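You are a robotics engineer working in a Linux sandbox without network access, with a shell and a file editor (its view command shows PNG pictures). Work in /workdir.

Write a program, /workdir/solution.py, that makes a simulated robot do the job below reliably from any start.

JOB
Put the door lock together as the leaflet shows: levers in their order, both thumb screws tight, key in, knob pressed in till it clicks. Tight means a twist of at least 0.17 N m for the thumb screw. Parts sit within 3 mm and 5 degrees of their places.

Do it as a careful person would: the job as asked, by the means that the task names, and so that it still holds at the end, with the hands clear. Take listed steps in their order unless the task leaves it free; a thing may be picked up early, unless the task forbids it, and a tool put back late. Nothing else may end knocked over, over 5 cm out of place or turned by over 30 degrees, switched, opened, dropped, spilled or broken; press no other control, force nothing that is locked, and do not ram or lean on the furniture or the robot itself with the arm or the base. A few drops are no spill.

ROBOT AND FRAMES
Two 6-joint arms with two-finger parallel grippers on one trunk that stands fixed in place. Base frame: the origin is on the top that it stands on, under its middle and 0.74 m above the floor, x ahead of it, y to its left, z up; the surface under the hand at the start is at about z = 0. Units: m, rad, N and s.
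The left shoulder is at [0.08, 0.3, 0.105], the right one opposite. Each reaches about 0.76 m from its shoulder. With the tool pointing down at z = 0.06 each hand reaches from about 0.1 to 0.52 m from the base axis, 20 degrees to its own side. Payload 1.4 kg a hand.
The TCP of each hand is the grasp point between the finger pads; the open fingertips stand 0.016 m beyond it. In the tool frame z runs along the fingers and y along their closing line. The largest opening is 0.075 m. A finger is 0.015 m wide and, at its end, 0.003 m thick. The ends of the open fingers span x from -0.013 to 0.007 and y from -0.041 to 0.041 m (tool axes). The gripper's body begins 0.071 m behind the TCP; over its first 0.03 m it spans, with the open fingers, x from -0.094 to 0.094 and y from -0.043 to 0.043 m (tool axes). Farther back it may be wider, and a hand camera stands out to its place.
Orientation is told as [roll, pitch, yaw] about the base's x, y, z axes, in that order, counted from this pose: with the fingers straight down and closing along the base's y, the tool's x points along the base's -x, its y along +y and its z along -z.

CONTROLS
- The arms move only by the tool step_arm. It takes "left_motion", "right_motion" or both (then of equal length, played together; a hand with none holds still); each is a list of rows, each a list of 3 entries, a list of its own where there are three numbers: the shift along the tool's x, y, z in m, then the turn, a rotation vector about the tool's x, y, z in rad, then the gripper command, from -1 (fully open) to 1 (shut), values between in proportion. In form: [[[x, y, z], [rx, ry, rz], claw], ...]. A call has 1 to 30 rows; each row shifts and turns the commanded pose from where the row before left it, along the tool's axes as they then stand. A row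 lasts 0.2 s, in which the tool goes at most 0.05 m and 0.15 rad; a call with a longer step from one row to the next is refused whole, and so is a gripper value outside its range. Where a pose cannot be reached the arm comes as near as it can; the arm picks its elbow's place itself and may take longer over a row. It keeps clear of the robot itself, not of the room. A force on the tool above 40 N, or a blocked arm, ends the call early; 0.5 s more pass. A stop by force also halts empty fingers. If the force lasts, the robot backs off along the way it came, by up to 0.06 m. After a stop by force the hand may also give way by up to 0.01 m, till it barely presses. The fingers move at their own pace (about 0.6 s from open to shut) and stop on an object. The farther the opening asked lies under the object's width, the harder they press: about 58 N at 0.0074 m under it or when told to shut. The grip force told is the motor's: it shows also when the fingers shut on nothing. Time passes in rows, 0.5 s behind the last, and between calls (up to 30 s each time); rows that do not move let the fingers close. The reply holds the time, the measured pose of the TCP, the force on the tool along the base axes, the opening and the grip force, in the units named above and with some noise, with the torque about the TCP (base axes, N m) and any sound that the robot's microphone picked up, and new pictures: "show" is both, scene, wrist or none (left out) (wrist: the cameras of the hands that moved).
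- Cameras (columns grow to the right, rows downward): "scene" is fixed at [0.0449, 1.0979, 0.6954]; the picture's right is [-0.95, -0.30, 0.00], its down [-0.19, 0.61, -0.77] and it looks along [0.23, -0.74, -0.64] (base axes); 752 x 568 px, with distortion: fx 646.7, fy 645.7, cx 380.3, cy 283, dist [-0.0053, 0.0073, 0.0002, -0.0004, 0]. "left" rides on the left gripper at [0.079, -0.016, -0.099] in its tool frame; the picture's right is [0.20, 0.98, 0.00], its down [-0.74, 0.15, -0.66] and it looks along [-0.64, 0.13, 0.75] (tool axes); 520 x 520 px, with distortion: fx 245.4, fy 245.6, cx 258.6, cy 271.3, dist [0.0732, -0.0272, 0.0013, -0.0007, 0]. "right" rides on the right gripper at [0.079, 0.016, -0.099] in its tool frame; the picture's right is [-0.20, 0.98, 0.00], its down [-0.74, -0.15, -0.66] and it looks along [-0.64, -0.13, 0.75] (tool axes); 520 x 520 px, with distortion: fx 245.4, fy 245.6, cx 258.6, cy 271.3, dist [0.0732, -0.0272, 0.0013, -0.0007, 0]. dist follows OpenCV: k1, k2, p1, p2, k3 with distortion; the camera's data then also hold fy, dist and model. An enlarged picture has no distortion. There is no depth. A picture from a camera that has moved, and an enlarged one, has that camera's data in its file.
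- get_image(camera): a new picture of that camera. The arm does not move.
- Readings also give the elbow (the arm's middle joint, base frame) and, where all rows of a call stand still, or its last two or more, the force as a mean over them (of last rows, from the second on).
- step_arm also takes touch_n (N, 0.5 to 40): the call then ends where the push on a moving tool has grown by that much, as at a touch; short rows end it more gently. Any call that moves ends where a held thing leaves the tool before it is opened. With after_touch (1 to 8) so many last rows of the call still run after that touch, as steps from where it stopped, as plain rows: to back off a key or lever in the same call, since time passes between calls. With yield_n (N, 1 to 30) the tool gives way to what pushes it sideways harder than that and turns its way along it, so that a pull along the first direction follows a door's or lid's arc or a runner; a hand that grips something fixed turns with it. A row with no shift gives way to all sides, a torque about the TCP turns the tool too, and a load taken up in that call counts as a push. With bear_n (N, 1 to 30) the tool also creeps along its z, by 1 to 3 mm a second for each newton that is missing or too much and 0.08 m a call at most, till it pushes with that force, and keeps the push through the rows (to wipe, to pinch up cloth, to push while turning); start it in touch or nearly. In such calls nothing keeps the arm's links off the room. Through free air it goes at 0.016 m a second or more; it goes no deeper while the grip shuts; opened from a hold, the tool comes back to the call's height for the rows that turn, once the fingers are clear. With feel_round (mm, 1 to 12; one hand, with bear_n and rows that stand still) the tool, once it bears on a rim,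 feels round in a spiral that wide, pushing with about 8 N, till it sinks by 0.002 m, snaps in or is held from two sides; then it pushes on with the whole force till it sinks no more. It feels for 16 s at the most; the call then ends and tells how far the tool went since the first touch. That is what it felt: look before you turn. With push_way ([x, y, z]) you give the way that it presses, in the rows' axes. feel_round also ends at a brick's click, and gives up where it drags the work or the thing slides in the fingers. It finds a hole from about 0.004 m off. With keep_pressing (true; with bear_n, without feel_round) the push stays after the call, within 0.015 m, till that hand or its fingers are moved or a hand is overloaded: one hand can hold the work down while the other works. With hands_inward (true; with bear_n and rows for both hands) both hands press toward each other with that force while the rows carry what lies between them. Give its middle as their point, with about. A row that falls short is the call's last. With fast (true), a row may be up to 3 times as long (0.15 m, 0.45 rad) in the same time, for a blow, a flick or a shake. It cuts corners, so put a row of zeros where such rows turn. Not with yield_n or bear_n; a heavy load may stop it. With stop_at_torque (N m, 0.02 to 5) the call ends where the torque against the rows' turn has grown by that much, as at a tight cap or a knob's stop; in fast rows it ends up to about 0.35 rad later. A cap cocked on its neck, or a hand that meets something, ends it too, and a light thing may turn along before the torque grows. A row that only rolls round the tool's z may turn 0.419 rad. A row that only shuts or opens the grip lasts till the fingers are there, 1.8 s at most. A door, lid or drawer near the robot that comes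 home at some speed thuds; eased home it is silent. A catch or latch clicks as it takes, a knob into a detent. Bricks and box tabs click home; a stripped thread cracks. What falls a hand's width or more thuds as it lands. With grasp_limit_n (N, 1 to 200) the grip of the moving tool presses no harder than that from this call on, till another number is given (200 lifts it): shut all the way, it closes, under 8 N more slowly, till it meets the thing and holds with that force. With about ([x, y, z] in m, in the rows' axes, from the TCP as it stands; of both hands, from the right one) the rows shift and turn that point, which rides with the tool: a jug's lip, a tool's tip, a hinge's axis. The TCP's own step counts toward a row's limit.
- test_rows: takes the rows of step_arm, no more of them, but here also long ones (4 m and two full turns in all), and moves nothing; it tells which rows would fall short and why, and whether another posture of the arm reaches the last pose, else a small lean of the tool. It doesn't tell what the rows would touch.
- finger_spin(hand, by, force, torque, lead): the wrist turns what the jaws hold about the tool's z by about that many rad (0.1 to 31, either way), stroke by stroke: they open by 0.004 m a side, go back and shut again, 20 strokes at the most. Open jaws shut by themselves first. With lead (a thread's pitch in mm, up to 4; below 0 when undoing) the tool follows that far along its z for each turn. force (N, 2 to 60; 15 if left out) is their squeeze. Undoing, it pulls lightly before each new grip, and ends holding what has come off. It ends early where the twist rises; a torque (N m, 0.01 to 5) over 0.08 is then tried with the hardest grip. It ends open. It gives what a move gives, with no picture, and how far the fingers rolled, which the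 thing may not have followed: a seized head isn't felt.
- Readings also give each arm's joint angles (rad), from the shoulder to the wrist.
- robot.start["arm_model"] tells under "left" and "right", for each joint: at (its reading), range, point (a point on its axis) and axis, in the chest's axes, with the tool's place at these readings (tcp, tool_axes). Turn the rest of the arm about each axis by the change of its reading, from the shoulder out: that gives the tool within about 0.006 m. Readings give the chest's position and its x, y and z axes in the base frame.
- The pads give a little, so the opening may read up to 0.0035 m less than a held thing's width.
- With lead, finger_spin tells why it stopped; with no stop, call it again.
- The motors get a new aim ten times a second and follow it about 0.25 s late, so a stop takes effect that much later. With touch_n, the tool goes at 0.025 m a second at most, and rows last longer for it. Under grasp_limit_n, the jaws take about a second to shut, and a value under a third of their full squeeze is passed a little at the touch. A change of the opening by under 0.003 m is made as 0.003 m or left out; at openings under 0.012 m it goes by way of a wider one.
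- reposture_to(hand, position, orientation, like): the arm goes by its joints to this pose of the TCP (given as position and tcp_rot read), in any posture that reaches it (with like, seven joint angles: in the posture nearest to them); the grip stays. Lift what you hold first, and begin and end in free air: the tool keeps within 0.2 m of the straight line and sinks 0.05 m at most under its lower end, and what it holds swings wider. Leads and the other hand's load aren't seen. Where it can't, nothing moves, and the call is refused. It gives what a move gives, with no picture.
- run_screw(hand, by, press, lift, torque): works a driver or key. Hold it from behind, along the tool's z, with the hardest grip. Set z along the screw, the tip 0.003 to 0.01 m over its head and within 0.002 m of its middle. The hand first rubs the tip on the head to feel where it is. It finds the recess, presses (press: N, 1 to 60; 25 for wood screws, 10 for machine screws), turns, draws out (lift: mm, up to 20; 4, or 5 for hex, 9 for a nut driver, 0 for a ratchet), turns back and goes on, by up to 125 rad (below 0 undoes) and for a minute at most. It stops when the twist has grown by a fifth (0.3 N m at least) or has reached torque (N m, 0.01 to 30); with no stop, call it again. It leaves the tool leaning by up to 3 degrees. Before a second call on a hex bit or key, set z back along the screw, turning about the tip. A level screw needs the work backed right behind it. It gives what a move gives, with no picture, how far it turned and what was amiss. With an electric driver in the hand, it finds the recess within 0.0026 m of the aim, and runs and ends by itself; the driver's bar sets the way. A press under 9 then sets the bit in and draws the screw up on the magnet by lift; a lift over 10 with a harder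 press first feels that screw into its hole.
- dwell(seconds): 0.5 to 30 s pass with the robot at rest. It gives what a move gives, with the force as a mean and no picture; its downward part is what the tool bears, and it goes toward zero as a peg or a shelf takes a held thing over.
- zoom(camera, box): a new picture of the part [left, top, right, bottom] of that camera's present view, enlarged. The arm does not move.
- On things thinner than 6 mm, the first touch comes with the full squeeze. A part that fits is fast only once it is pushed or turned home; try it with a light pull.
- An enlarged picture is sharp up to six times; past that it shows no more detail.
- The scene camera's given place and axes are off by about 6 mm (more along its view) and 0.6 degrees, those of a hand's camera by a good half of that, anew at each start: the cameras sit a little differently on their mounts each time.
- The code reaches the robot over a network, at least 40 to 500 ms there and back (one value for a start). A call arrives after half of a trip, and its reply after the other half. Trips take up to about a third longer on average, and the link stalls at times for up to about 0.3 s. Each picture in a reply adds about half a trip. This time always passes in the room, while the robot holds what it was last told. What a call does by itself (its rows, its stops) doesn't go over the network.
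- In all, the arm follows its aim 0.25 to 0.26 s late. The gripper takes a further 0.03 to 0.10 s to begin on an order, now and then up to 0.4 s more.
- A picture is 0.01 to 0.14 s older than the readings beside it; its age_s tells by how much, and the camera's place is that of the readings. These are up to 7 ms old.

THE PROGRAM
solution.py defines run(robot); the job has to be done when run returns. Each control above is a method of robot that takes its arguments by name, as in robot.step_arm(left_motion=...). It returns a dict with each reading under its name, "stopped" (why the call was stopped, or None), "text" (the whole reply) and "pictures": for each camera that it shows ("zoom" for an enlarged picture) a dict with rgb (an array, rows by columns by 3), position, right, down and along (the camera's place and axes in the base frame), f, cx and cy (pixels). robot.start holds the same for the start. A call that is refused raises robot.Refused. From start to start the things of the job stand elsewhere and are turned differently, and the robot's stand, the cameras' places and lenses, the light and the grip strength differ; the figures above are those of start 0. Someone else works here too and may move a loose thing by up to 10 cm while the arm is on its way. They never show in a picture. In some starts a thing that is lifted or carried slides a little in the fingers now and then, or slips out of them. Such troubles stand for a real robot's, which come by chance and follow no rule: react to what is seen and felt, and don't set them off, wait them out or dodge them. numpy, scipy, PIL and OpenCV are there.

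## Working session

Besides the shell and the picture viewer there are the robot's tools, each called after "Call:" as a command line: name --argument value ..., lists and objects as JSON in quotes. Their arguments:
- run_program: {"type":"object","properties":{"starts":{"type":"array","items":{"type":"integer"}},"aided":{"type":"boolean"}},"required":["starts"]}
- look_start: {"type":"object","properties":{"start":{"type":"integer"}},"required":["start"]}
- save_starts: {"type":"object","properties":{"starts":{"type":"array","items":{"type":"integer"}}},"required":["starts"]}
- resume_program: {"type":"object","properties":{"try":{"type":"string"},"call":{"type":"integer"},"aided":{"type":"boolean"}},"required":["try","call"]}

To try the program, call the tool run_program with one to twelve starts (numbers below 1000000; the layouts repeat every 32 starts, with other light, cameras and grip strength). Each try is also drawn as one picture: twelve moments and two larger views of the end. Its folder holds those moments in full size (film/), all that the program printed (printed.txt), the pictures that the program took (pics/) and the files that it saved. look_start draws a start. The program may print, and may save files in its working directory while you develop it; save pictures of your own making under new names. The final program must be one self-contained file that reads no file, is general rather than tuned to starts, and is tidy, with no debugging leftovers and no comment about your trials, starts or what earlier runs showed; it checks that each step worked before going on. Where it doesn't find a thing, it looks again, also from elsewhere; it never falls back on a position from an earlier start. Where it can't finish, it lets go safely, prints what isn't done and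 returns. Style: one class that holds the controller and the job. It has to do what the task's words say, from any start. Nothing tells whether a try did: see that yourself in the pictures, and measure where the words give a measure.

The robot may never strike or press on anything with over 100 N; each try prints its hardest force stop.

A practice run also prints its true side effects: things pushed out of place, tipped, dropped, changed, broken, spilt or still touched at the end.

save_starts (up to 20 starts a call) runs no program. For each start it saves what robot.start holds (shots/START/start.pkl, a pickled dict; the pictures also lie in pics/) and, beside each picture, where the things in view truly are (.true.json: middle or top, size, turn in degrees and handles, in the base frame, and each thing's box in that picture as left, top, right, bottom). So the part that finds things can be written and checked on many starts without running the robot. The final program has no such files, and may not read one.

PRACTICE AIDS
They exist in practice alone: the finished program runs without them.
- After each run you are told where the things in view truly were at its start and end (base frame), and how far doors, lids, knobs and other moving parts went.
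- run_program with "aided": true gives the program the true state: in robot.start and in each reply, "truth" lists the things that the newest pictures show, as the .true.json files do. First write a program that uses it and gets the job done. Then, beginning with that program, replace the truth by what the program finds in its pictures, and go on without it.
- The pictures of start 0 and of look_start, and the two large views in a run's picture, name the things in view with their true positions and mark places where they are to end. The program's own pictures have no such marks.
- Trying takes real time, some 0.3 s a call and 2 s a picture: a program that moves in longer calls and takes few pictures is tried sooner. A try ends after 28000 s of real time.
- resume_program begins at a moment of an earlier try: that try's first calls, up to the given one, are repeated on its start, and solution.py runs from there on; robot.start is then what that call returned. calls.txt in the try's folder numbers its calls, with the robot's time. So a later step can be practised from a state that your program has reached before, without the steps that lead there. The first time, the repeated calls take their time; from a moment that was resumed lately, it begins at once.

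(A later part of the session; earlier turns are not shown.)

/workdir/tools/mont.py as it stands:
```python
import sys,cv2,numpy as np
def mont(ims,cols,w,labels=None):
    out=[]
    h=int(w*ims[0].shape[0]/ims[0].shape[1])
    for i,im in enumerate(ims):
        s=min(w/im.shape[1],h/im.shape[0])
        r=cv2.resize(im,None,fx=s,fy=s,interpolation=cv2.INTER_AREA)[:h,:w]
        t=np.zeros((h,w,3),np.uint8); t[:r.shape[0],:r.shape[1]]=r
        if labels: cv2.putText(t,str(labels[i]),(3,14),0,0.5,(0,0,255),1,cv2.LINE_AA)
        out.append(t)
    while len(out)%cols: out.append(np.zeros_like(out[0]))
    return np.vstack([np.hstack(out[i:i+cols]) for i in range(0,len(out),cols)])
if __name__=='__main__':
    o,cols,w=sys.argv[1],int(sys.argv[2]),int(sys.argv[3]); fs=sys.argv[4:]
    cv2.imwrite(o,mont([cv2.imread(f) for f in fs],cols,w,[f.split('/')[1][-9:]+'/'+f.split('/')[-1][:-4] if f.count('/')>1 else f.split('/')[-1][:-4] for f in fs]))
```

```bash
cd /workdir && cat src/p6_work.py
```

```text
    # ------------------------------------------------------------ choosing a grip

    def rate(self, name, tools, slack, rise):
        """What it costs to hold a part with the tool at these poses (by grip, last) and to come there from so far above."""
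        cost = np.full(tools.shape[:-2], np.inf)
        openings = np.round(self.parts[name].widths + slack + np.zeros(cost.shape), 3)
        live = np.flatnonzero((tools[..., 2, 2] < -0.25) & (np.abs(tools[..., 2, 1]) < 0.45) & (tools[..., 2, 3] > TABLE))
        if len(live):
            tools, openings = tools.reshape(-1, 4, 4)[live], openings.ravel()[live]
            q, reached = self.solve(tools, margin=0.06)
            above, high = self.solve(pose(rise * Z) @ tools, q)
            room = np.zeros(len(live))
            for opening in np.unique(openings[reached & high]):
                some = reached & high & (openings == opening)
                room[some] = self.clearance(q[some], opening, [name], 0.005)
            edge = np.minimum(np.minimum(q, above) - self.limits[:, 0], self.limits[:, 1] - np.maximum(q, above))
            strain = np.sum(np.maximum(1 - edge / 0.3, 0) ** 2, -1) + (np.arccos(np.clip(-tools[:, 2, 2], -1, 1)) / 0.45) ** 2
            strain += (np.maximum(0.02 - self.elbow_room(q), 0) / 0.01) ** 2
            cost.ravel()[live] = np.where(room > 0.4 * MM, strain + 2.5 * MM / np.maximum(room, 0.4 * MM) + (tools[:, 2, 1] / 0.15) ** 2, np.inf)
        return cost

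    def takings(self, name, place, onward):
        """For each grip, the best way to take a part from a pose: its cost, the tool's pose and the jaws' slack.
        Where room is short, the jaws come down narrower, aslant, off the middle or less deep."""
        part = self.parts[name]
        tools, extra = (place @ part.turns)[:, None] @ part.grips, 0
        if len(part.turns) == 1:
            skews = pose(TIP * Z) @ spun(np.outer((0, -9, 9, -18, 18), X) * DEG) @ pose(-TIP * Z)
            tools = pose(np.outer((0, 1, 1, 2, 2), Z) * 1.5 * MM)[:, None] @ tools @ skews[:, None]
            extra = np.array([0, 1.5, 1.5, 3, 3])[:, None]
        elif name == 'knob':  # the jaws square up its spindle, however it has rolled
            rolls = np.arange(0, 360, 18)
            tools = (place @ spun(np.outer(rolls, Z) * DEG))[:, None] @ part.grips
            extra = np.where((rolls % 90 > 0)[:, None] & (part.widths > 0.02), np.inf, 0)
        each = np.arange(len(part.grips))
        best = NS(cost=np.full(len(each), np.inf), tool=tools[0].copy(), slack=np.zeros(len(each)))
        tight = [(10, side * aside, up, price) for aside, up, price in ((4, 0, 3), (4.5, 1.5, 5), (6, 1.5, 8), (8, 2, 12)) for side in (1, -1)]
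        for slack, aside, up, price in [(14, 0, 0, 0), (6, 0, 0, 1.5)] + tight:
            if (best.cost + onward).min() > price + 5:
                tried = pose(up * MM * Z) @ tools @ pose(aside * MM * Y)
                costs = self.rate(name, tried, slack * MM, 0.025) + extra + price
                gain = costs.min(0) < best.cost
                best.cost[gain], best.tool[gain] = costs.min(0)[gain], tried[costs.argmin(0), each][gain]
                best.slack[gain] = slack * MM
        return best

    def settings(self, name):
        """For each grip, the best way to let a part go in the lock: its cost and the part's pose."""
        part = self.parts[name]
        drops = np.array([0, 1.5, 3, 5, 8] if name == 'spring' or 'lever' in name else [0]) * MM
        rise = pose(part.proud * Z * ('screw' in name))
        places = (pose(np.outer(drops, Z))[:, None] @ part.seat @ part.turns[::1 + len(part.turns) // 48]).reshape(-1, 4, 4)
        costs = self.rate(name, rise @ places[:, None] @ part.grips, 0.005, self.entry(name, part.seat) + 0.008)
        costs += np.repeat(drops / 0.004, len(places) // len(drops))[:, None]
        return costs.min(0), places[costs.argmin(0)]

    def entry(self, name, place):
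        """How far above a pose a part is clear of everything."""
        heights = np.arange(0, 0.06, MM)
        near = self.room(carry(pose(np.outer(heights, Z)) @ place, self.parts[name].shape.skin), [name], 0.005).min(1) < 4.2 * MM
        return heights[near].max(initial=2 * MM) - MM

    def stages(self, name):
        """Poses in which a part can be put down on a free spot of the board, to be taken anew."""
        part, places = self.parts[name], []
        spots = np.mgrid[-0.36:0.37:0.015, -0.14:0.15:0.015, 0.003:0.004].reshape(3, -1).T
        free = [distance(shape, carry(inv(place), spots), part.shape.size / 2 + 0.035)
                for shape, place in self.known(name) if shape is not self.fixed[1][0]]
        free = np.minimum(np.min(free, 0), ((0.4, 0.19) - np.abs(spots[:, :2])).min(1))
        handy = np.abs(norm(spots - self.foot[:3, 3]) - 0.33) / 5 + norm(spots) / 40
        spot = spots[np.argmax(free - handy)] * (1, 1, 0)
        for rest in part.rests:
            points = part.shape.tree.data @ rest.T
            middle, low = rest @ part.shape.middle, points[:, 2].min()
            if norm(np.ptp(points[points[:, 2] < low + MM], axis=0)) > middle[2] - low:  # it stays like this
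                place = pose(spot - np.r_[middle[:2], low - 1.25 * MM], rest)
                places += list(nudged(place, np.outer(np.arange(0, 360, 30) * DEG, np.eye(6)[5]), spot))
        return np.array(places)

    def plan(self, name, failures):
        """How to take a part and where to let it go: in the lock, or first on the board if no one grip serves for both.
        After failures other grips get their turn. Gives None if the hand cannot take the part."""
        part, place = self.parts[name], self.things[name][1]
        setting, goals = self.settings(name)
        ways = self.takings(name, place, setting)
        taking, tools = ways.cost + self.chance.random(len(ways.cost)) * 3 * failures, ways.tool
        final = (ways.cost + setting + part.costs).min() < 14
        if not final:
            stages = self.stages(name)
            between = self.rate(name, stages[:, None] @ part.grips, 0.01, 0.025) + part.costs / 2
            onward = setting
            for _ in range(2):
                costs = between + (between + onward).min(1, keepdims=True) + 6
                onward = np.minimum(setting, costs.min(0))
            final = (taking + setting).min() <= (taking + costs.min(0)).min()
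            if not final:
                setting, goals = costs.min(0), stages[costs.argmin(0)]
        total = taking + setting + part.costs
        for best in np.argsort(total)[:min(np.isfinite(total).sum(), 25)]:
            if self.allowed(np.array([self.above(tools[best], rise) for rise in (0.045, 0.02, 0)])):
                miss = twist_to(place @ part.turns @ part.grips[best], tools[best], tools[best, :3, 3])
                return NS(name=name, place=place @ part.turns[norm(miss * (9, 9, 9, 1, 1, 1)).argmin()], tool=tools[best], index=best,
                          slack=ways.slack[best], goal=goals[best], final=final)
        return None

    # ------------------------------------------------------------ taking and placing

    def shift(self, goal, pace=0.004, free=True):
        """Move the tool straight to a pose."""
        return self.glide(self.line_to(goal), pace, free)

    def settle(self, goal):
        """Move the tool straight to a pose in free air and bring it to rest exactly there."""
        self.shift(goal)
        for _ in range(3):
            self.shake(self.solve(goal, self.q)[0])
            if norm((self.tool() - goal)[:3, 3]) < 2 * MM:
                break

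    def lift(self, rise):
        """Draw the hand straight up by a vector, making up for the sag under a load."""
        goal = pose(rise) @ self.tool()
        for _ in range(3):
            self.glide(self.solve(pose(np.outer(np.arange(1, 6) / 5, (goal - self.tool())[:3, 3])) @ self.tool(), self.q, firm=0.3)[0], 0.005)
            if (goal - self.tool())[2, 3] < 4 * MM:
                break

    def above(self, tool, rise):
        """Joint angles with the tool so far above a pose, leaning if it must."""
        return self.solve(pose(rise * Z) @ tool, self.solve(tool)[0], firm=0.2, margin=0.05)[0]

    def resight(self, view, name, expected, prior, others):
        """The fit of a part near an expected pose; `prior` holds the doubts in mm and degrees."""
        part = self.parts[name]
        shown = coiled(view, expected[:3, 3]) if name == 'spring' else view
        return self.track(shown, part.shape, expected, *prior, others)

    def take(self, plan):
        """Take a part as planned, looking on the way down. Tells whether it is in the hand."""
        name, part = plan.name, self.parts[plan.name]
        place, tool, pad = plan.place, plan.tool, (TIP - 0.005) * Z
        grip, width = inv(part.grips[plan.index]), part.widths[plan.index]
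        self.opening, self.clicked = min(width + plan.slack, WIDE), False
        if not self.travel(self.above(tool, 0.045)):
            return False
        self.anchor(self.look(place[:3, 3], 0.2))
        for rise in (0.014, 0.006):
            view = self.look(carry(place, part.shape.middle), part.shape.size / 2 + 0.025)
            fit = self.resight(view, name, place, ((3, 3, 0.1 if name == 'spring' else 1.5), (2, 2, 3)), self.in_the_way(view, name))
            if fit.score < part.clear:
                return False
            tool = nudged(tool, twist_to(place, fit.pose, carry(tool, pad)) * (1, 1, 1, 0, 0, 1), carry(tool, pad))
            place = fit.pose
            self.note(name, place)
            self.settle(pose(rise * Z) @ tool)
        self.shift(tool, 0.003, False)
        lying = inv(self.tool()) @ place
        self.set_fingers(0)
        if not self.gripping(width):
            self.let_go(width + plan.slack)
            return False
        ball = width > 0.045  # the jaws square up anything else
        grip = nudged(grip, twist_to(grip, lying, pad) * (1, 0, 1, ball, 1, ball), pad)
        self.held = NS(name=name, shape=part.shape, grip=grip, index=plan.index, width=width, sag=-self.bias, score=0.0, sunk=False)
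        self.forget(name)
        self.lift((self.entry(name, place) + 0.016) * (place[:3, 2] if name == 'key' and place[2, 2] > 0.9 else Z))
        self.settle(self.tool())
        self.held.sag += self.bias
        return self.holding()

    def gripping(self, width):
        return abs(self.gap + MM - width) < min(4 * MM, width / 2)

    def holding(self):
        return self.held is not None and self.gripping(self.held.width)

    def let_go(self, opening):
        """Open the jaws, a little at first so that nothing rolls off, and draw the hand up."""
        if self.holding():
            self.note(self.held.name, self.tool() @ self.held.grip)
            self.set_fingers(self.held.width + 0.005)
        self.set_fingers(max(opening, self.gap))
        self.bias, self.held = self.bias - (self.held.sag if self.held else 0), None
        self.lift(0.03 * Z)

    def see_grip(self, view, doubts):
        """Measure how the part sits in the hand, with ever wider doubts (mm, degrees) while it seems to have slid."""
        held, tool, best = self.held, view.pose @ inv(self.lens()), None
        others = [(shape, inv(tool) @ place) for shape, place in self.in_the_way(view, held.name)]
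        least = self.parts[held.name].clear
        for shift, angle in doubts:
            prior = (shift, 0.3, 0.1 if held.name == 'spring' else shift), (1 + angle / 3, angle, 1 + angle / 3)
            fit = self.resight(altered(view, pose=self.lens()), held.name, held.grip, prior, others)
            best = fit if best is None or fit.score > 1.2 * best.score else best
            if best.score > max(1.3 * least, 0.8 * held.score):
                break
        if best.score > least:
            held.grip, held.score = best.pose, best.score

    def see_held(self):
        shape = self.held.shape
        self.see_grip(self.look(carry(self.tool() @ self.held.grip, shape.middle), shape.size / 2 + 0.015), ((2, 4), (5, 10)))

    def see_twice(self, near):
        """Measure how a part held aslant sits in the hand. The hand camera alone tells its lean poorly, and its turn worse."""
        held, place = self.held, self.tool() @ self.held.grip
        far = self.overlook(carry(place, 0.01 * Z))
        rolls = (0, -10, 10, -20, 20) if held.name == 'knob' else (0,)
        for views in ([far, near], [near])[far is None:]:
            found = self.locate(held.name, views, place @ spun(np.outer(rolls, Z) * DEG))
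            if found is not None:
                fit = refine(views[0], held.shape, found, spread(0.3, (0.3, 0.3, 8)), self.in_the_way(views[0], held.name), (2, 1, 0.7))
                if fit.score > self.parts[held.name].clear:
                    held.grip = inv(self.tool()) @ fit.pose
                    return

    def see_lock(self, view):
        """Correct the arm's model for the present posture by the lock alone, or by the board where the cover hides it."""
        veiled = self.held and self.held.name == 'cover'
        marks, shown = joined(self.fixed if veiled else self.lock(), self.tool()[:3, 3], 0.2), view
        if self.held:
            edges = outline(self.held.shape, view.pose @ inv(self.lens()) @ self.held.grip, view.pose[:3, 3])[0]
            shown = blanked(view, view.mask, edges, 1.3 * px_per_mm(view, marks.middle) + 2)
        fit = refine(shown, marks, np.eye(4), spread(1.5, 0.5), self.apart_from(view, marks), (3, 1.5, 1, 0.7), self.local)
        seen = fit.score > 0.3 and norm(carry(inv(fit.pose) @ self.local, marks.middle) - marks.middle) < 5 * MM
        if seen:
            self.local, view.pose = inv(fit.pose) @ self.local, inv(fit.pose) @ view.pose
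        return seen

    def see_board(self, view):
        """Note how the board lies under the case, which has some play between its battens."""
        marks = joined(self.fixed[1:], self.case.middle, 0.2)
        fit = refine(view, marks, np.eye(4), spread((1, 1, 0.01), (0.005, 0.005, 0.5)), self.apart_from(view, marks), (2, 1, 0.7))
        if fit.score > 0.4:
            self.fixed[1:] = [(shape, fit.pose @ place) for shape, place in self.fixed[1:]]

    def watch(self):
        """See the lock and the part in the hand in one picture; gives the part's pose."""
        held, view = self.held, self.look(self.case.middle, 0.12)
        aslant = held.name == 'knob' or 'screw' in held.name and held.grip[2, 2] > -0.9
        if not (aslant or held.sunk or held.name == 'spring'):
            self.see_grip(view, ((0.7, 1), (2.5, 4)))
        self.see_lock(view)
        if aslant and not held.sunk:
            self.see_twice(view)
        return self.tool() @ held.grip

    def over(self, goal, level, q=None):
        """Joint angles that put the held part's foot so far over its goal; only shoulder and wrist are moved for it."""
        q, free, weight = np.array(self.q if q is None else q), (SHOULDER + WRIST) > 0, np.array([1, 1, 1, 0.005, 0.005, 0.05])
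        for _ in range(3):
            tool, axes, points = self.arm(q, self.way)
            at = carry(tool @ self.held.grip, self.held.foot)
            miss = twist_to(tool @ self.held.grip, pose(level * Z) @ goal, at)
            q[free] += np.linalg.lstsq(self.jacobian(axes, points, at)[:, free] * weight[:, None], miss * weight, rcond=None)[0]
        return q

    def height(self, goal):
        """How far the held part's foot is seen to stand above its goal."""
        return (carry(self.watch(), self.held.foot) - carry(goal, self.held.foot))[2]

    def line_up(self, goal, sill):
        """Trim the wrist till the shoulder's arc takes the held part through the point so far above its goal."""
        held = self.held
        for trim in range(9):
            height = self.height(goal)
            q = self.over(goal, sill)
            meets = self.arm(np.where(SHOULDER, q, self.q), self.way)[0] @ held.grip
            if norm((carry(meets, held.sole) - carry(goal, held.sole))[:, :2]).max() > (0.3 + 0.07 * trim) * MM:
                self.shake(q, WRIST)
            elif height < sill + 7 * MM:
                return
            if height > sill + 7 * MM or height < sill + 1.5 * MM:
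                self.dip(self.over(goal, sill + 4 * MM)[1], True)

    def sink(self, goal, sill, doubt):
        """Lower the held part by stages, jiggling it where it catches. Gives the height at which it stays, 0 if it is in."""
        proud, caught = self.parts[self.held.name].proud, 0
        height = self.height(goal)
        for _ in range(12):
            level = max(min(height - 6 * MM, sill - 3 * MM), -3 * MM)
            free = self.dip(self.over(goal, level)[1])
            height, caught = self.height(goal), (caught + 1) * (not free)
            self.held.sunk = self.held.name in ('key', 'knob') and height < 0.018
            if height < proud + (-MM, 0.8 * MM, 1.6 * MM + doubt)[caught]:
                return 0.0
            if caught == 2 or not self.holding():
                break
            if caught:
                self.shake(self.over(goal, height), WRIST, False, 4, 0.015)
            else:
                self.shake(self.over(goal, max(height - 3 * MM, 0)), WRIST, False)
        return height

    def lower(self, goal):
        """Lower the held part to a pose from above, lining it up by sight. Tells whether it got there."""
        held, part = self.held, self.parts[self.held.name]
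        heights = carry(goal, held.shape.skin)[:, 2]
        held.sole = held.shape.skin[heights < heights.min() + 2 * MM]
        held.foot, sill = (held.sole.min(0) + held.sole.max(0)) / 2, part.sill - (goal - part.seat)[2, 3]
        square = pose(0.016 * Z * (held.name == 'knob')) @ goal  # the shoulder's arc leans the part, except here
        for _ in range(3):
            grip = held.grip
            hover = self.over(goal, max(sill, self.entry(held.name, goal) - 2 * MM) + 0.009, self.solve(square @ inv(grip), self.q)[0])
            self.glide(hover[None], 0.005)
            self.shake(hover)
            self.watch()
            if norm(turn_of(held.grip @ inv(grip))) < 3 * DEG:
                break
        aim = pose(part.lead) @ goal
        for attempt in range(5):
            if not self.holding():
                break
            self.line_up(aim, sill)
            sill = self.sink(goal if attempt == 0 else aim, sill, 0.3 * MM * attempt)
            if not sill:
                return True
            aim = pose(part.lead * (sill > 0.01) + 0.5 * MM * attempt ** 0.6 * turn(2.4 * attempt * Z)[:, 0]) @ goal
            self.dip(self.over(aim, sill + 4 * MM)[1], True)
        return False

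    def insert(self, goal):
        """Bring the held part to a pose, starting over where it jams. Tells whether it got there."""
        held = self.held
        for _ in range(3):
            if self.travel(self.above(goal @ inv(held.grip), self.entry(held.name, goal) + 0.018)) and self.holding():
                self.anchor(self.look(self.case.middle, 0.16), 4, 1.5)
                self.see_held()
                if self.lower(goal):
                    return True
            if not self.holding():
                break
            held.sunk = False
            self.lift((self.entry(held.name, self.tool() @ held.grip) + 0.012) * Z)
        return False

    def put_down(self, goal=None):
        """Set the held part down on the board and let it go, in the handiest pose if none is given."""
        held = self.held
        if goal is None:
            stages = self.stages(held.name)
            goal = stages[self.rate(held.name, stages[:, None] @ self.parts[held.name].grips, 0.01, 0.025)[:, held.index].argmin()]
        if any(self.holding() and self.travel(self.above(goal @ inv(held.grip), 0.03)) for _ in range(2)):
            self.anchor(self.look(goal[:3, 3], 0.2))
            self.see_held()
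            self.settle(pose(0.009 * Z) @ goal @ inv(held.grip))
            self.shift(pose(-2 * MM * Z) @ goal @ inv(held.grip), 0.002, False)
        self.let_go(held.width + 0.018)

    def locate(self, name, views, guesses):
        """The pose of a part that fits best to some views, starting from each guess; or None."""
        part, found = self.parts[name], []
        for place in guesses:
            prior, scores = spread(1.5, 2, part.sway), []
            for k, view in enumerate(views + views[:-1]):
                shown = coiled(view, place[:3, 3]) if name == 'spring' else view
                fit = refine(shown, part.shape, place, prior, self.in_the_way(view, name), (3, 1.5, 1, 0.7)[k // len(views):])
                place, prior = fit.pose, loosened(fit.info, spread(0.3, 0.2, part.sway))
                scores.append(fit.score)
            found.append((np.mean(scores[-len(views):]), place))
        score, place = max(found, key=lambda each: each[0])
        return place if score > part.clear else None

    def sits(self, name, proud, leeway):
        """Look whether a part sits in its place, or at most so far above it; in doubt, look from other sides too."""
        part, left, views, place = self.parts[name], self.things[name][1], [], None
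        middle = carry(part.seat, part.shape.middle)
        seat = part.seat @ part.turns[norm(twist_to(part.seat @ part.turns, left, middle)[:, 3:]).argmin()]
        for attempt in range(3):
            view = self.view_of(middle, 0.2, 0.12, 35, views, [name]) if attempt else self.look(self.case.middle, 0.12)
            if view and (self.anchor(view) if attempt else self.see_lock(view)):
                views.append(view)
                place = self.locate(name, views, (seat, left, pose(0.004 * Z) @ seat))
                if place is not None:
                    self.note(name, place)
                    miss = twist_to(seat, place, middle)
                    miss[2] -= np.clip(miss[2], 0, proud)
                    tilt = norm(np.cross(seat[:3, 2], place[:3, 2])) if part.fold == np.inf else norm(miss[3:])
                    if norm(miss[:3]) < 2.2 * MM * leeway and tilt < 4 * DEG * leeway:
                        self.note(name, pose(np.clip((place - seat)[2, 3], 0, proud) * Z) @ seat)
                        self.see_board(view)
                        return True
        if place is None:
            self.forget(name)
        return False

    def fit_part(self, name):
        """Put a part in its place, finding it again and taking it anew where that is needed."""
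        part, last, failures = self.parts[name], None, 0
        for _ in range(8):
            if name not in self.things:
                part.sure = part.clear * max(1.2, 1 + 0.2 * failures)
                self.find_parts(last)
            if name not in self.things:
                raise Stuck(f'the {name} was not found')
            last, plan = carry(self.things[name][1], part.shape.middle), self.plan(name, failures)
            taken = plan is not None and self.take(plan)
            if taken and not plan.final:
                self.put_down(plan.goal)
            elif taken and self.insert(plan.goal):
                self.let_go(self.held.width + 0.005)
                if self.sits(name, part.proud + 2 * MM * (part.proud > 2 * MM), min(1 + 0.15 * failures, 1.4)):
                    self.seated.append(name)
                    return
            elif self.holding():
                self.put_down()
            else:
                self.forget(name)
                if self.held:
                    self.let_go(WIDE / 2)
            failures += not taken or plan.final
            last = self.tool()[:3, 3] if taken else last
        raise Stuck(f'the {name} would not go into its place')
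```

```bash
cd /workdir && cat src/p7_job.py dev/harness.py dev/exp.py tools/mk.py
```

```text
    # ------------------------------------------------------------ tightening and pressing

    def upright(self, tip):
        """The tool's pose with the fingers straight down, their tips at a point and the wrist unrolled."""
        tools = pose(tip + TIP * Z) @ spun(np.outer(np.arange(0, 360, 5) * DEG, Z)) @ spun(np.pi * Y)
        q, reached = self.solve(tools)
        return tools[np.argmin(np.abs(q[:, 5]) + 9 * ~reached)]

    def come_over(self, tool, opening):
        """Bring the empty hand to rest just above a pose at the lock, checking by sight."""
        self.opening = opening
        if not any(self.travel(self.above(tool, rise)) for rise in (0.03, 0.04)):
            raise Stuck('the hand found no way to the lock')
        self.anchor(self.look(self.case.middle, 0.15))
        self.settle(pose(0.014 * Z) @ tool)
        self.see_lock(self.look(self.case.middle, 0.12))
        self.settle(pose(0.005 * Z) @ tool)

    def tighten(self, name):
        """Turn a screw down in strokes till the jaws slip on its head with enough twist. Tells whether it got tight."""
        arc = self.upright(carry(self.parts[name].seat, 0.0167 * Z)) @ spun(np.outer(np.linspace(-1.65, 1.65, 34), Z))
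        self.come_over(arc[0], 0.034)
        self.shift(arc[0], 0.003, False)
        path, twists, squeeze = self.solve(arc)[0], [], 40
        for stroke in range(24):
            if stroke:
                self.set_fingers(0, grasp_limit_n=squeeze if stroke > 2 else 15)
            self.glide(path[1:], 0.04, False)
            twists.append(self.reply['left_wrist_torque'][2])
            self.set_fingers(0.034, grasp_limit_n=200)
            twist = min(twists[-2:]) - np.median(twists[:5])  # the first strokes run freely and show the arm's own friction
            if twist > TIGHT or self.astray:
                break
            squeeze += 10 * (twist > TIGHT / 2)
            self.glide(path[-2::-1], 0.042)
            self.shake(path[0])
        self.lift(0.03 * Z)
        return twist > TIGHT

    def press(self, name):
        """Press on a part's top with the fingertips, ever harder, till it clicks. Tells whether it did."""
        shape, place = self.things[name]
        tool = self.upright(carry(place, shape.high[2] * Z))
        self.come_over(tool, 0.012)
        self.shift(pose(-2 * MM * Z) @ tool, 0.002, False)
        rest = self.command
        _, axes, points = self.arm(self.q)
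        give = -self.jacobian(axes, points, carry(tool, TIP * Z))[2] / STIFFNESS
        for force in range(8, 37, 4):
            if not self.play(np.linspace(self.command, rest + force * give, 5)[1:]) or self.clicked:
                break
        if not self.astray:
            self.play(np.linspace(self.command, rest, 9)[1:])
        self.lift(0.025 * Z)
        return self.clicked

    # ------------------------------------------------------------ the job

    def fasten(self, name):
        """Tighten a screw that is set in; set it in anew if it does not take."""
        for _ in range(3):
            if self.tighten(name):
                self.note(name, self.parts[name].seat)
                return
            if not self.sits(name, 7 * MM, 1.4):
                self.seated.remove(name)
                self.fit_part(name)
        raise Stuck(f'the {name} would not get tight')

    def click_in(self, name):
        if not (self.clicked or self.press(name) or self.press(name)):
            raise Stuck(f'the {name} did not click')

    def withdraw(self):
        """Set down what the hand holds and take the hand away from the lock."""
        if self.holding():
            self.lift((self.entry(self.held.name, self.tool() @ self.held.grip) + 0.012) * Z)
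            self.put_down()
        self.held = None
        self.travel(self.home)

    def work(self):
        steps = [(f'put in the {name}', self.fit_part, name) for name in self.parts]
        steps[-2:-2] = [(f'tighten the {name}', self.fasten, name) for name in ('first screw', 'second screw')]
        steps.append(('press the knob in', self.click_in, 'knob'))
        try:
            self.find_lock()
            self.find_leaflet()
            self.find_parts()
            while steps:
                _, step, name = steps[0]
                step(name)
                steps.pop(0)
            print('The lock is put together.')
        except (Stuck, self.robot.Refused) as trouble:
            print(f'Stopped: {trouble}. Not done: ' + ', '.join(step[0] for step in steps) + '.')
        self.withdraw()


def run(robot):
    Locksmith(robot).work()
"""logging, overlays and checkpoints round the real class"""
import os,pickle,traceback,time,json,functools
import lock as L
from lock import *
from d import draw,pp,NAMES
np.set_printoptions(precision=1,suppress=True,linewidth=250)
class Rob:
    def __init__(s,robot,log): s.r=robot; s.start=robot.start; s.n=0; s.log=log; s.Refused=robot.Refused; s.truth={}; s.t=0; s.spent={}
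    def __getattr__(s,name):
        f=getattr(s.r,name)
        def call(**k):
            s.n+=1; t0=time.time(); r=f(**k); s.last=r; s.spent[name]=s.spent.get(name,0)+time.time()-t0
            for t in r.get('truth',[]): s.truth[t['name'],tuple(t['centre'])]=t
            if 'time' in r: s.t=r['time']
            if name not in('zoom','test_rows','get_image'):
                extra=[l for l in r['text'].split('\n') if not l.startswith(('left_','right_','time','chest','left joints allow'))]
                kk={a:b for a,b in k.items() if a!='left_motion'}
                line='   [%d] %s %s %s z%.1f F%s T%.2f gap%.1f g%.0f %s %s'%(s.n,name[:4],len(k.get('left_motion',[])),kk or '',r['left_position'][2]*1e3,np.array(r['left_ft_force']),r['left_wrist_torque'][2],r['left_finger_gap']*1e3,r['left_grasp_force'],'STOP '+r['stopped'] if r['stopped'] else '',' '.join(extra)[:300])
                s.log(line)
            return r
        return call
class Dev(Locksmith):
    def log(s,*a):
        with open('log.txt','a') as f: print(*a,file=f)
    def ov(s,view,items,tag,others=None):
        os.makedirs('ov',exist_ok=True)
        cv2.imwrite('ov/%04d_%s.jpg'%(s.robot.n,tag.replace(' ','_')),draw(view,items,s.hand_in(view) if others is None else others,scale=2,gamma=.7,rad=14),[1,85])
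    def keep(s,tag):
        d={k:v for k,v in vars(s).items() if k not in('robot','parts','fingers','case','body','things','fixed','reply','held','v')}
        d['things']={n:p for n,(_,p) in s.things.items()}; d['n']=s.robot.n; d['board']=s.fixed[1][1]; d['start']={k:v for k,v in s.robot.start.items()}
        d['held']=s.held and {k:v for k,v in vars(s.held).items() if k!='shape'}
        pickle.dump(d,open('ck_%s.pkl'%tag.replace(' ','_'),'wb')); s.log('== checkpoint',tag,'call',s.robot.n,'t %.0f'%s.robot.t,'real %.0f'%(time.time()-s.t0),{k[:4]:round(v) for k,v in s.robot.spent.items()})
    @classmethod
    def make(c,robot,ck=None):
        s=c.__new__(c); R=Rob(robot,s.log)
        if ck:
            d=pickle.load(open(ck,'rb')); now=robot.start; R.start=d.pop('start'); R.n=d.pop('n')
        s.__init__(R)
        if ck:
            vars(s).update(d); s.things={n:(s.parts[n].shape,p) for n,p in d['things'].items()}
            if isinstance(s.bounds,dict): s.foot=s.bounds['shoulder'][1]; s.floor=TABLE; s.bounds=[v for k,v in s.bounds.items() if k!='unseen']
            s.held=d['held'] and NS(shape=s.parts[d['held']['name']].shape,**d['held'])
            s.fixed=[(s.case,np.eye(4))]+[(b,d.get('board',np.eye(4))) for b in board_shapes()]
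            if 'left_joint angles' in now: s.read(now)
        s.t0=time.time(); return s
    def look(s,*a):
        s.v=super().look(*a); return s.v
    def examine(s,spot):
        b=set(s.things); t=time.time(); super().examine(spot); s.log('examine',spot[:2]*1e3,'->',[(n,pp(s.things[n][1]).round()) for n in set(s.things)-b],'%.0fs'%(time.time()-t))
    def identify(s,views,spot):
        os.makedirs('id',exist_ok=True); s.idn=getattr(s,'idn',0)+1
        pickle.dump(dict(views=[(v.rgb,v.f,v.centre,v.pose) for v in views],spot=spot,things={n:p for n,(_,p) in s.things.items()},merits=s.merits,seated=s.seated,gap=s.gap,flaws=s.flaws,stand=s.stand,board=s.fixed[1][1],truth=s.robot.truth),open('id/%04d_%d.pkl'%(s.robot.n,s.idn),'wb'))
        F=super().identify(views,spot); seen=[]
        for f in F:
            if f.name not in [a for a,_ in seen]: seen.append((f.name,round(float(f.merit),2)))
        s.log('  id',s.robot.n,seen[:3])
        for k,v in enumerate(views): s.ov(v,[(s.parts[F[0].name].shape,F[0].pose)] if F else [],'id%d_%d'%(s.idn,k))
        return F
    def plan(s,name,k=0):
        t=time.time(); P=super().plan(name,k)
        if P is None: s.log('PLAN',name,'NONE',pp(s.things[name][1])); s.keep('noplan '+name); return P
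        G=s.parts[name].grips[P.index]; g=P.goal@G
        s.log('PLAN',name,k,'final' if P.final else 'STAGE','at',P.tool[:3,3]*1e3,'tip',carry(G,TIP*Z)*1e3,'w %.1f+%.0f'%(s.parts[name].widths[P.index]*1e3,P.slack*1e3),'lean %.0f/%.0f'%tuple(np.degrees(np.arccos(-np.array([P.tool[2,2],g[2,2]]).clip(-1,1)))),'goal',pp(P.goal).round(),'%.0fs'%(time.time()-t)); return P
    def fit_part(s,name): super().fit_part(name); s.keep(name)
    def fasten(s,name): super().fasten(name); s.keep('tight '+name)
    def find_leaflet(s): super().find_leaflet(); s.log('LEAFLET',pp(s.bounds[-1][1]),s.bounds[-1][1] is not LEAFLET); s.ov(s.v,[s.bounds[-1]],'leaflet')
    def find_lock(s): super().find_lock(); s.keep('lock')
    def find_parts(s,near=None):
        s.log('FIND',s.missing() if s.things else 'all'); super().find_parts(near); s.log('FOUND; missing',s.missing()); s.keep('found' if near is None else 'refound')
    def travel(s,q):
        r=super().travel(q)
        if not r: s.log('TRAVEL failed')
        return r
    def resight(s,view,name,expected,prior,others):
        f=super().resight(view,name,expected,prior,others); sh=s.parts[name].shape; d=twist_to(expected,f.pose,carry(expected,sh.middle))
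        who=traceback.extract_stack()[-2].name
        s.log('  %s %d %s score %.2f n %d'%(who,s.robot.n,name,f.score,f.count),d[:3]*1e3,np.degrees(d[3:]))
        if who!='see_grip' or prior[0][0]>1: s.ov(view,[(sh,f.pose)],who,others)
        return f
    def watch(s):
        l=s.local; p=super().watch(); h=s.held; P=s.parts[h.name]; g=getattr(s,'goal',P.seat); d=twist_to(g,p,carry(g,P.shape.middle*(1,1,h.name=='spring')))
        s.log('  WATCH %d off'%s.robot.n,d[:3]*1e3,np.degrees(d[3:]),'L',twist_to(l,s.local,p[:3,3])[:3]*1e3,s.true(h.name) if h.name=='knob' else '')
        s.ov(s.v,[(h.shape,p)]+s.lock(),'watch'); return p
    def insert(s,goal):
        s.goal=goal; r=super().insert(goal); s.log('INSERT ->',r); return r
    def locate(s,name,views,G):
        p=super().locate(name,views,G); P=s.parts[name]
        if p is None: s.log('  locate none'); s.ov(views[-1],[(P.shape,G[0])],'locate'); return p
        d=twist_to(G[0],p,carry(G[0],P.shape.middle)); s.log('  locate',s.robot.n,len(views),d[:3]*1e3,np.degrees(d[3:])); s.ov(views[-1],[(P.shape,p)]+s.lock(),'locate'); return p
    def sits(s,name,*a):
        r=super().sits(name,*a); s.log('SITS',name,r,s.true(name)); return r
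    def true(s,name):
        return [(t['centre'],t.get('yaw'),t.get('tilt')) for t in s.robot.last.get('truth',[]) if NAMES.get(t['name'],'').split()[-1:]==name.split()[-1:] and ('lever' not in name or NAMES[t['name']]==name)]
    def let_go(s,*a):
        s.log('LET GO',s.held and s.held.name,s.holding()); super().let_go(*a)
    def take(s,plan):
        r=super().take(plan); s.log('TAKE ->',r,'gap %.1f'%(s.gap*1e3)); return r
    def dip(s,a,f=False): q=s.q[1]; r=super().dip(a,f); s.log('  dip %.0f -> %.0f'%((a-q)*1e3,(s.q[1]-q)*1e3),'' if r else 'HELD','lag %.0f'%((s.command-s.q-s.bias)[1]*1e3)); return r
    def shake(s,aim,joints=1,*a):
        q=s.q; super().shake(aim,joints,*a); s.log('  shake',np.round((aim-q)*1e3*joints),'miss',np.round((s.q-np.where(joints,aim,q))*1e3))
    def anchor(s,view,*a):
        p=view.pose; r=super().anchor(view,*a); s.log('  anchor',s.robot.n,r,twist_to(p,view.pose,ground(view,(260,260)))[:3]*1e3); return r
    def tighten(s,n): r=super().tighten(n); s.log('TIGHTEN',n,r); return r
    def press(s,n): r=super().press(n); s.log('PRESS',n,r); return r
    def overlook(s,p):
        v=super().overlook(p); s.log('  overlook',s.robot.n,v is not None)
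        pass
        return v
    def snap(s,p,tag,slope=28,n=2,reach=.24,r=.1):
        V=[]
        for k in range(n):
            v=s.view_of(np.array(p)*MM,reach,.16,slope,V); s.anchor(v); v=s.look(np.array(p)*MM,r); V.append(v)
        pickle.dump([altered(v) for v in V],open('snap_%s.pkl'%tag,'wb'))
from harness import *
def run(robot):
    cfg=json.load(open('/workdir/dev/cfg.json')); s=Dev.make(robot,cfg.get('ck'))
    try:
        if 'parts' not in cfg: s.work()
        else:
            if not cfg.get('ck'): s.find_lock(); s.find_leaflet(); s.find_parts()
            for name in cfg['parts']:
                if name in s.parts: s.fit_part(name)
                else: exec(name)
    except Exception: print(traceback.format_exc()[-500:]); s.log(traceback.format_exc())
    print(len(s.seated),s.robot.n,round(time.time()-s.t0))
import glob,sys
src=''.join(open(f).read() for f in sorted(glob.glob('/workdir/src/p*.py')))
open('/workdir/dev/lock.py','w').write(src)
if len(sys.argv)>1:
    open('/workdir/solution.py','w').write(src if sys.argv[1]=='final' else "import sys; sys.path.insert(0,'/workdir/dev')\nfrom %s import run\n"%sys.argv[1])
```

```bash
cd /workdir && cat tools/t_id.py tools/t_one.py dev/d.py && ls runs/032_start4 | head -30 && head -c 1500 runs/032_start4/calls.txt && nproc && free -g
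```

```text
import os; os.environ['OMP_NUM_THREADS']=os.environ['OPENBLAS_NUM_THREADS']='1'
import sys; sys.path.insert(0,'/workdir/dev')
from d import *
from multiprocessing import Pool
cv2.setNumThreads(1)
only=[a for a in sys.argv[1:] if not a.isdigit()]
def one(st):
    D=survey(st); s=D.s; out=[]; C=[v for v in D.views if v.tag=='close']
    for V in zip(C[::2],C[1::2]):
        v=V[0]; name=NAMES[v.thing['name']]
        if only and not any(o in name for o in only): continue
        c=carry(D.W,v.thing['centre']); s.gap=v.gap; t=time.time()
        F=s.identify(V,np.r_[c[:2]+.004,.01])
        if not F: out.append((st,name,'NOFIT',np.hstack([draw(v) for v in V]),None)); continue
        f=F[0]; sh=s.parts[f.name].shape; d=(carry(f.pose,sh.middle)-c)*1e3
        im=np.hstack([cv2.resize(draw(v,[(sh,f.pose)],scale=2,rad=22,crop=90),(300,300),interpolation=cv2.INTER_AREA) for v in V])
        g=next((g for g in F if g.name!=f.name),NS(name='-',merit=0,worth=0)); tilt=np.degrees(np.arccos(f.pose[2,2])); dt=tilt-(v.thing['tilt'] if name!='spring' else 90)
        dy=(np.degrees(np.arctan2(f.pose[1,0],f.pose[0,0]))-(v.thing['yaw']+90)+180)%360-180
        good=f.name==name and norm(d)<6 and abs(dt)<8 and (abs(dy)<6 or name in('spring','first screw','knob') or tilt>30)
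        out.append((st,name,'ok' if good else 'BAD',im,(f.name,round(f.merit,2),g.name,round(g.merit,2),d.round(),round(dt),round(dy)),f.merit,g.worth/f.worth,d,hue_at(v,sh,f.pose,s.hand_in(v)),time.time()-t,dt))
    return out
if __name__=='__main__':
    R=sum(Pool(2).map(one,[int(a) for a in sys.argv[1:] if a.isdigit()] or [32,33,36,42,45,49,62],1),[])
    bad=[r for r in R if r[2]!='ok']
    for r in bad: print(r[:3],r[4])
    for n in NAMES.values():
        G=[r for r in R if r[1]==n and r[2]=='ok']
        if G: print(n,len(G),'merit',np.percentile([r[5] for r in G],(0,50)),'next',np.percentile([r[6] for r in G],(50,100)),'err',np.abs([r[7] for r in G]).max(0).round(1),'tilt %.0f'%max(abs(r[10]) for r in G),'hue',[r[8] and int(r[8]) for r in G] if 'lever' in n else '','t %.0f'%np.mean([r[9] for r in G]))
    show=(bad or R)[:12]; save(mont([r[3] for r in show],3,500,['%d %s'%r[:2] for r in show]))
import sys; sys.path.insert(0,'/workdir/dev')
from d import *
st=int(sys.argv[1]); D=survey(st); s=D.s; V=[v for v in D.views if v.tag=='close' and sys.argv[2] in v.thing['name']][int(sys.argv[3])*2:][:2]; c=carry(D.W,V[0].thing['centre']); s.gap=V[0].gap; print(c*1e3,V[0].thing)
J=Locksmith.judge; T=Locksmith.triangulate
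def judge(self,view,name,place,prior,widths):
    f=J(self,view,name,place,prior,widths)
    if sys.argv[2] in name and widths[0]==3.5: sh=self.parts[name].shape; print(' J',(carry(place,sh.middle)*1e3).round(),place[:3,2].round(2),'->',(carry(f.pose,sh.middle)*1e3).round(),f.pose[:3,2].round(2),'%.2f %.2f'%(f.score,f.merit))
    return f
def tri(self,views,name,place):
    f=T(self,views,name,place); sh=self.parts[name].shape
    print('T',name,(carry(f.pose,sh.middle)*1e3).round(),f.pose[:3,2].round(2),'%.2f'%f.merit,['%.2f/%.2f'%(g.score,g.merit) for g in f.fits]); return f
Locksmith.judge=judge; Locksmith.triangulate=tri
s.identify(V,np.r_[c[:2]+.004,.01])
import sys,pickle,glob,time; sys.path.insert(0,'/workdir/dev'); sys.path.insert(0,'/workdir/tools')
from lock import *
from mont import mont
np.set_printoptions(precision=2,suppress=True,linewidth=200)
def draw(view,items=(),others=(),scale=1,gamma=1.0,crop=None,rad=10):
    im=(255*(view.rgb[...,::-1]/255.)**gamma).astype(np.uint8)
    im=cv2.resize(im,None,fx=scale,fy=scale,interpolation=cv2.INTER_CUBIC); allp=[]
    items=list(items)
    for k,(sh,p) in enumerate(items):
        pts,_=outline(sh,p,view.pose[:3,3],list(others)+[it for j,it in enumerate(items) if j!=k and not it[0].members])
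        if not len(pts): continue
        px,d=project(view,pts); px=((px+.5)*scale-.5)[d>.01]
        if k==0: allp=px
        for x,y in px:
            if abs(x)<1e4 and abs(y)<1e4: cv2.circle(im,(int(x*16),int(y*16)),rad,[(0,0,255),(0,255,0),(255,0,255),(255,255,0)][k%4],-1,cv2.LINE_AA,4)
    if crop and len(allp):
        c=(allp.min(0)+allp.max(0))/2; h=int((allp.max(0)-allp.min(0)).max()/2+crop); im=cv2.getRectSubPix(im,(2*h,2*h),tuple(c))
    return im
def ortho(view,place,xr,yr,z,res=8,grid=10,gamma=1.0):
    xs=np.arange(xr[0],xr[1],1/res); ys=np.arange(yr[1],yr[0],-1/res)
    P=np.stack([*np.meshgrid(xs,ys),np.full((len(ys),len(xs)),z)],-1)*MM
    im=cv2.remap(view.rgb[...,::-1].copy(),project(view,carry(place,P))[0].astype(np.float32),None,cv2.INTER_CUBIC)
    im=(255*(im/255.)**gamma).astype(np.uint8); o=im.copy()
    if not grid: return im
    for x in range(int(np.ceil(xr[0]/grid))*grid,xr[1],grid):
        u=int((x-xr[0])*res); cv2.line(o,(u,0),(u,9999),(0,255,255),1); cv2.putText(im,str(x),(u+1,10),0,.4,(0,0,255),1);cv2.putText(o,str(x),(u+1,10),0,.4,(0,0,255),1)
    for y in range(int(np.ceil(yr[0]/grid))*grid,yr[1],grid):
        v=int((yr[1]-y)*res); cv2.line(o,(0,v),(9999,v),(0,255,255),1); cv2.putText(im,str(y),(0,v-1),0,.4,(0,0,255),1);cv2.putText(o,str(y),(0,v-1),0,.4,(0,0,255),1)
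    return cv2.addWeighted(im,.75,o,.25,0)
def save(im,n='m'): cv2.imwrite('/workdir/view/%s.jpg'%n,im,[cv2.IMWRITE_JPEG_QUALITY,88])
def pp(p): return np.r_[p[:3,3]*1e3,np.degrees(turn_of(p))]

NAMES={'latch bolt':'latch bolt','spindle follower':'follower','coil spring':'spring','dead bolt':'dead bolt','brass lock lever':'brass lever','copper lock lever':'copper lever','blued lock lever':'blue lever','lock cover':'cover','door key':'key','thumb screw':'first screw','door knob':'knob'}
_S=[]
def smith(start):
    import copy
    s=Locksmith.__new__(Locksmith)
    import lock
    if not _S: _S.append((lock_parts(),board_shapes(),[finger_shape(1),finger_shape(-1)]))
    a,b,c=lock.lock_parts,lock.board_shapes,lock.finger_shape
    lock.lock_parts=lambda:_S[0][0]; lock.finger_shape=lambda k:_S[0][2][k<0]
    s.__init__(NS(start=start)); lock.lock_parts,lock.finger_shape=a,c
    return s
def survey(start):
    f=sorted(glob.glob('/workdir/runs/*_start%d/survey.pkl'%start))[-1]; D=NS(**pickle.load(open(f,'rb')))
    s=smith(D.start); s.stand,s.flaws,s.sightings,s.mount_seen=D.stand,D.flaws,[x if len(x)==5 else (*x[:3],s.case.middle,x[3]) for x in D.sightings],D.mount_seen
    s.fixed=[(b,np.eye(4)) for b in [s.case]+_S[0][1]]
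    s.foot=s.stand @ pose(s.points[0] * (1, 1, 0))
    s.bounds = [(block(-42, 42, -42, 42, 0, 140), s.foot), (block(-38, 38, -102, 102, 0, 22), s.foot),(block(-440, 10, -5, 200, -5, 300), pose(-.01*X)@LEAFLET)]
    D.s=s; D.views=[]
    for o in D.out:
        v=make_view(o['pic']); v.raw=v.pose; v.q=o['q']; v.way=o['way']; v.tag=o['tag']; v.thing=o.get('thing'); v.gap=o['gap']
        v.pose=o['pose'] if o['tag']=='cal' or o.get('anchored') else s.arm(v.q,v.way)[0]@s.lens(); D.views.append(v)
    D.true=[(NAMES[n],carry(D.W,t['centre']),t) for n,ts in D.truth.items() if n in NAMES for t in ts]
    return D
calls.txt
ck_blue_lever.pkl
ck_brass_lever.pkl
ck_copper_lever.pkl
ck_cover.pkl
ck_dead_bolt.pkl
ck_first_screw.pkl
ck_follower.pkl
ck_found.pkl
ck_key.pkl
ck_knob.pkl
ck_latch_bolt.pkl
ck_lock.pkl
ck_noplan_spring.pkl
ck_refound.pkl
ck_second_screw.pkl
ck_spring.pkl
ck_tight_first_screw.pkl
ck_tight_second_screw.pkl
film
film.png
log.txt
ov
pics
printed.txt
solution.py
1 6.0 s step_arm
2 6.2 s zoom
3 7.1 s zoom
4 14.5 s step_arm
5 16.6 s step_arm
6 16.8 s zoom
7 21.3 s step_arm
8 21.5 s zoom
9 25.2 s step_arm
10 25.4 s zoom
11 31.8 s step_arm
12 32.0 s zoom
13 35.8 s step_arm
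14 36.0 s zoom
15 39.1 s step_arm
16 39.3 s zoom
17 42.4 s step_arm
18 42.6 s zoom
19 46.4 s step_arm
20 46.6 s zoom
21 51.9 s step_arm
22 52.1 s zoom
23 55.6 s step_arm
24 55.8 s zoom
25 58.9 s step_arm
26 59.1 s zoom
27 62.2 s step_arm
28 62.4 s zoom
29 67.0 s step_arm
30 67.2 s zoom
31 67.9 s zoom
32 74.2 s step_arm
33 74.4 s zoom
34 75.1 s zoom
35 86.6 s step_arm
36 86.8 s zoom
37 87.6 s zoom
38 94.6 s step_arm
39 96.5 s step_arm
40 96.7 s zoom
41 97.4 s zoom
42 106.1 s step_arm
43 106.3 s zoom
44 107.1 s zoom
45 111.8 s step_arm
46 112.0 s zoom
47 112.8 s zoom
48 119.7 s step_arm
49 119.9 s zoom
50 120.7 s zoom
51 127.7 s step_arm
52 127.9 s zoom
53 128.5 s zoom
54 136.2 s step_arm
55 136.4 s zoom
56 137.2 s zoom
57 141.6 s step_arm
58 141.8 s zoom
59 142.4 s zoom
60 155.4 s step_arm
61 155.6 s zoom
62 156.3 s zoom
63 159.6 s step_arm
64 159.8 s zoom
65 160.4 s zoom
66 168.5 s step_arm
67 168.7 s zoom
68 169.6 s zoom
69 176.7 s step_arm
70 178.1 s step_arm
71 178.3 s zoom
72 178.9 s zoom
73 187.4 s step_arm
74 187.7 s zoom
75 188.5 s zoom
76 193.1 s step_arm
77 193.3 s zoom
78 194.1 s zoom
79 201.6 s step_arm
80 201.8 s zoom
81 202.7 s zoom
82 210.1 s step_arm
83 210.3 s zoom
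84 210.9 s zoom
85 220.4 s step_arm
86 220.6 s zoom
87 221.4 s zoom
88 226.9 s step_arm
82
               total        used        free      shared  buff/cache   available
Mem:               3           0           3           0           0           3
Swap:              0           0           0
```

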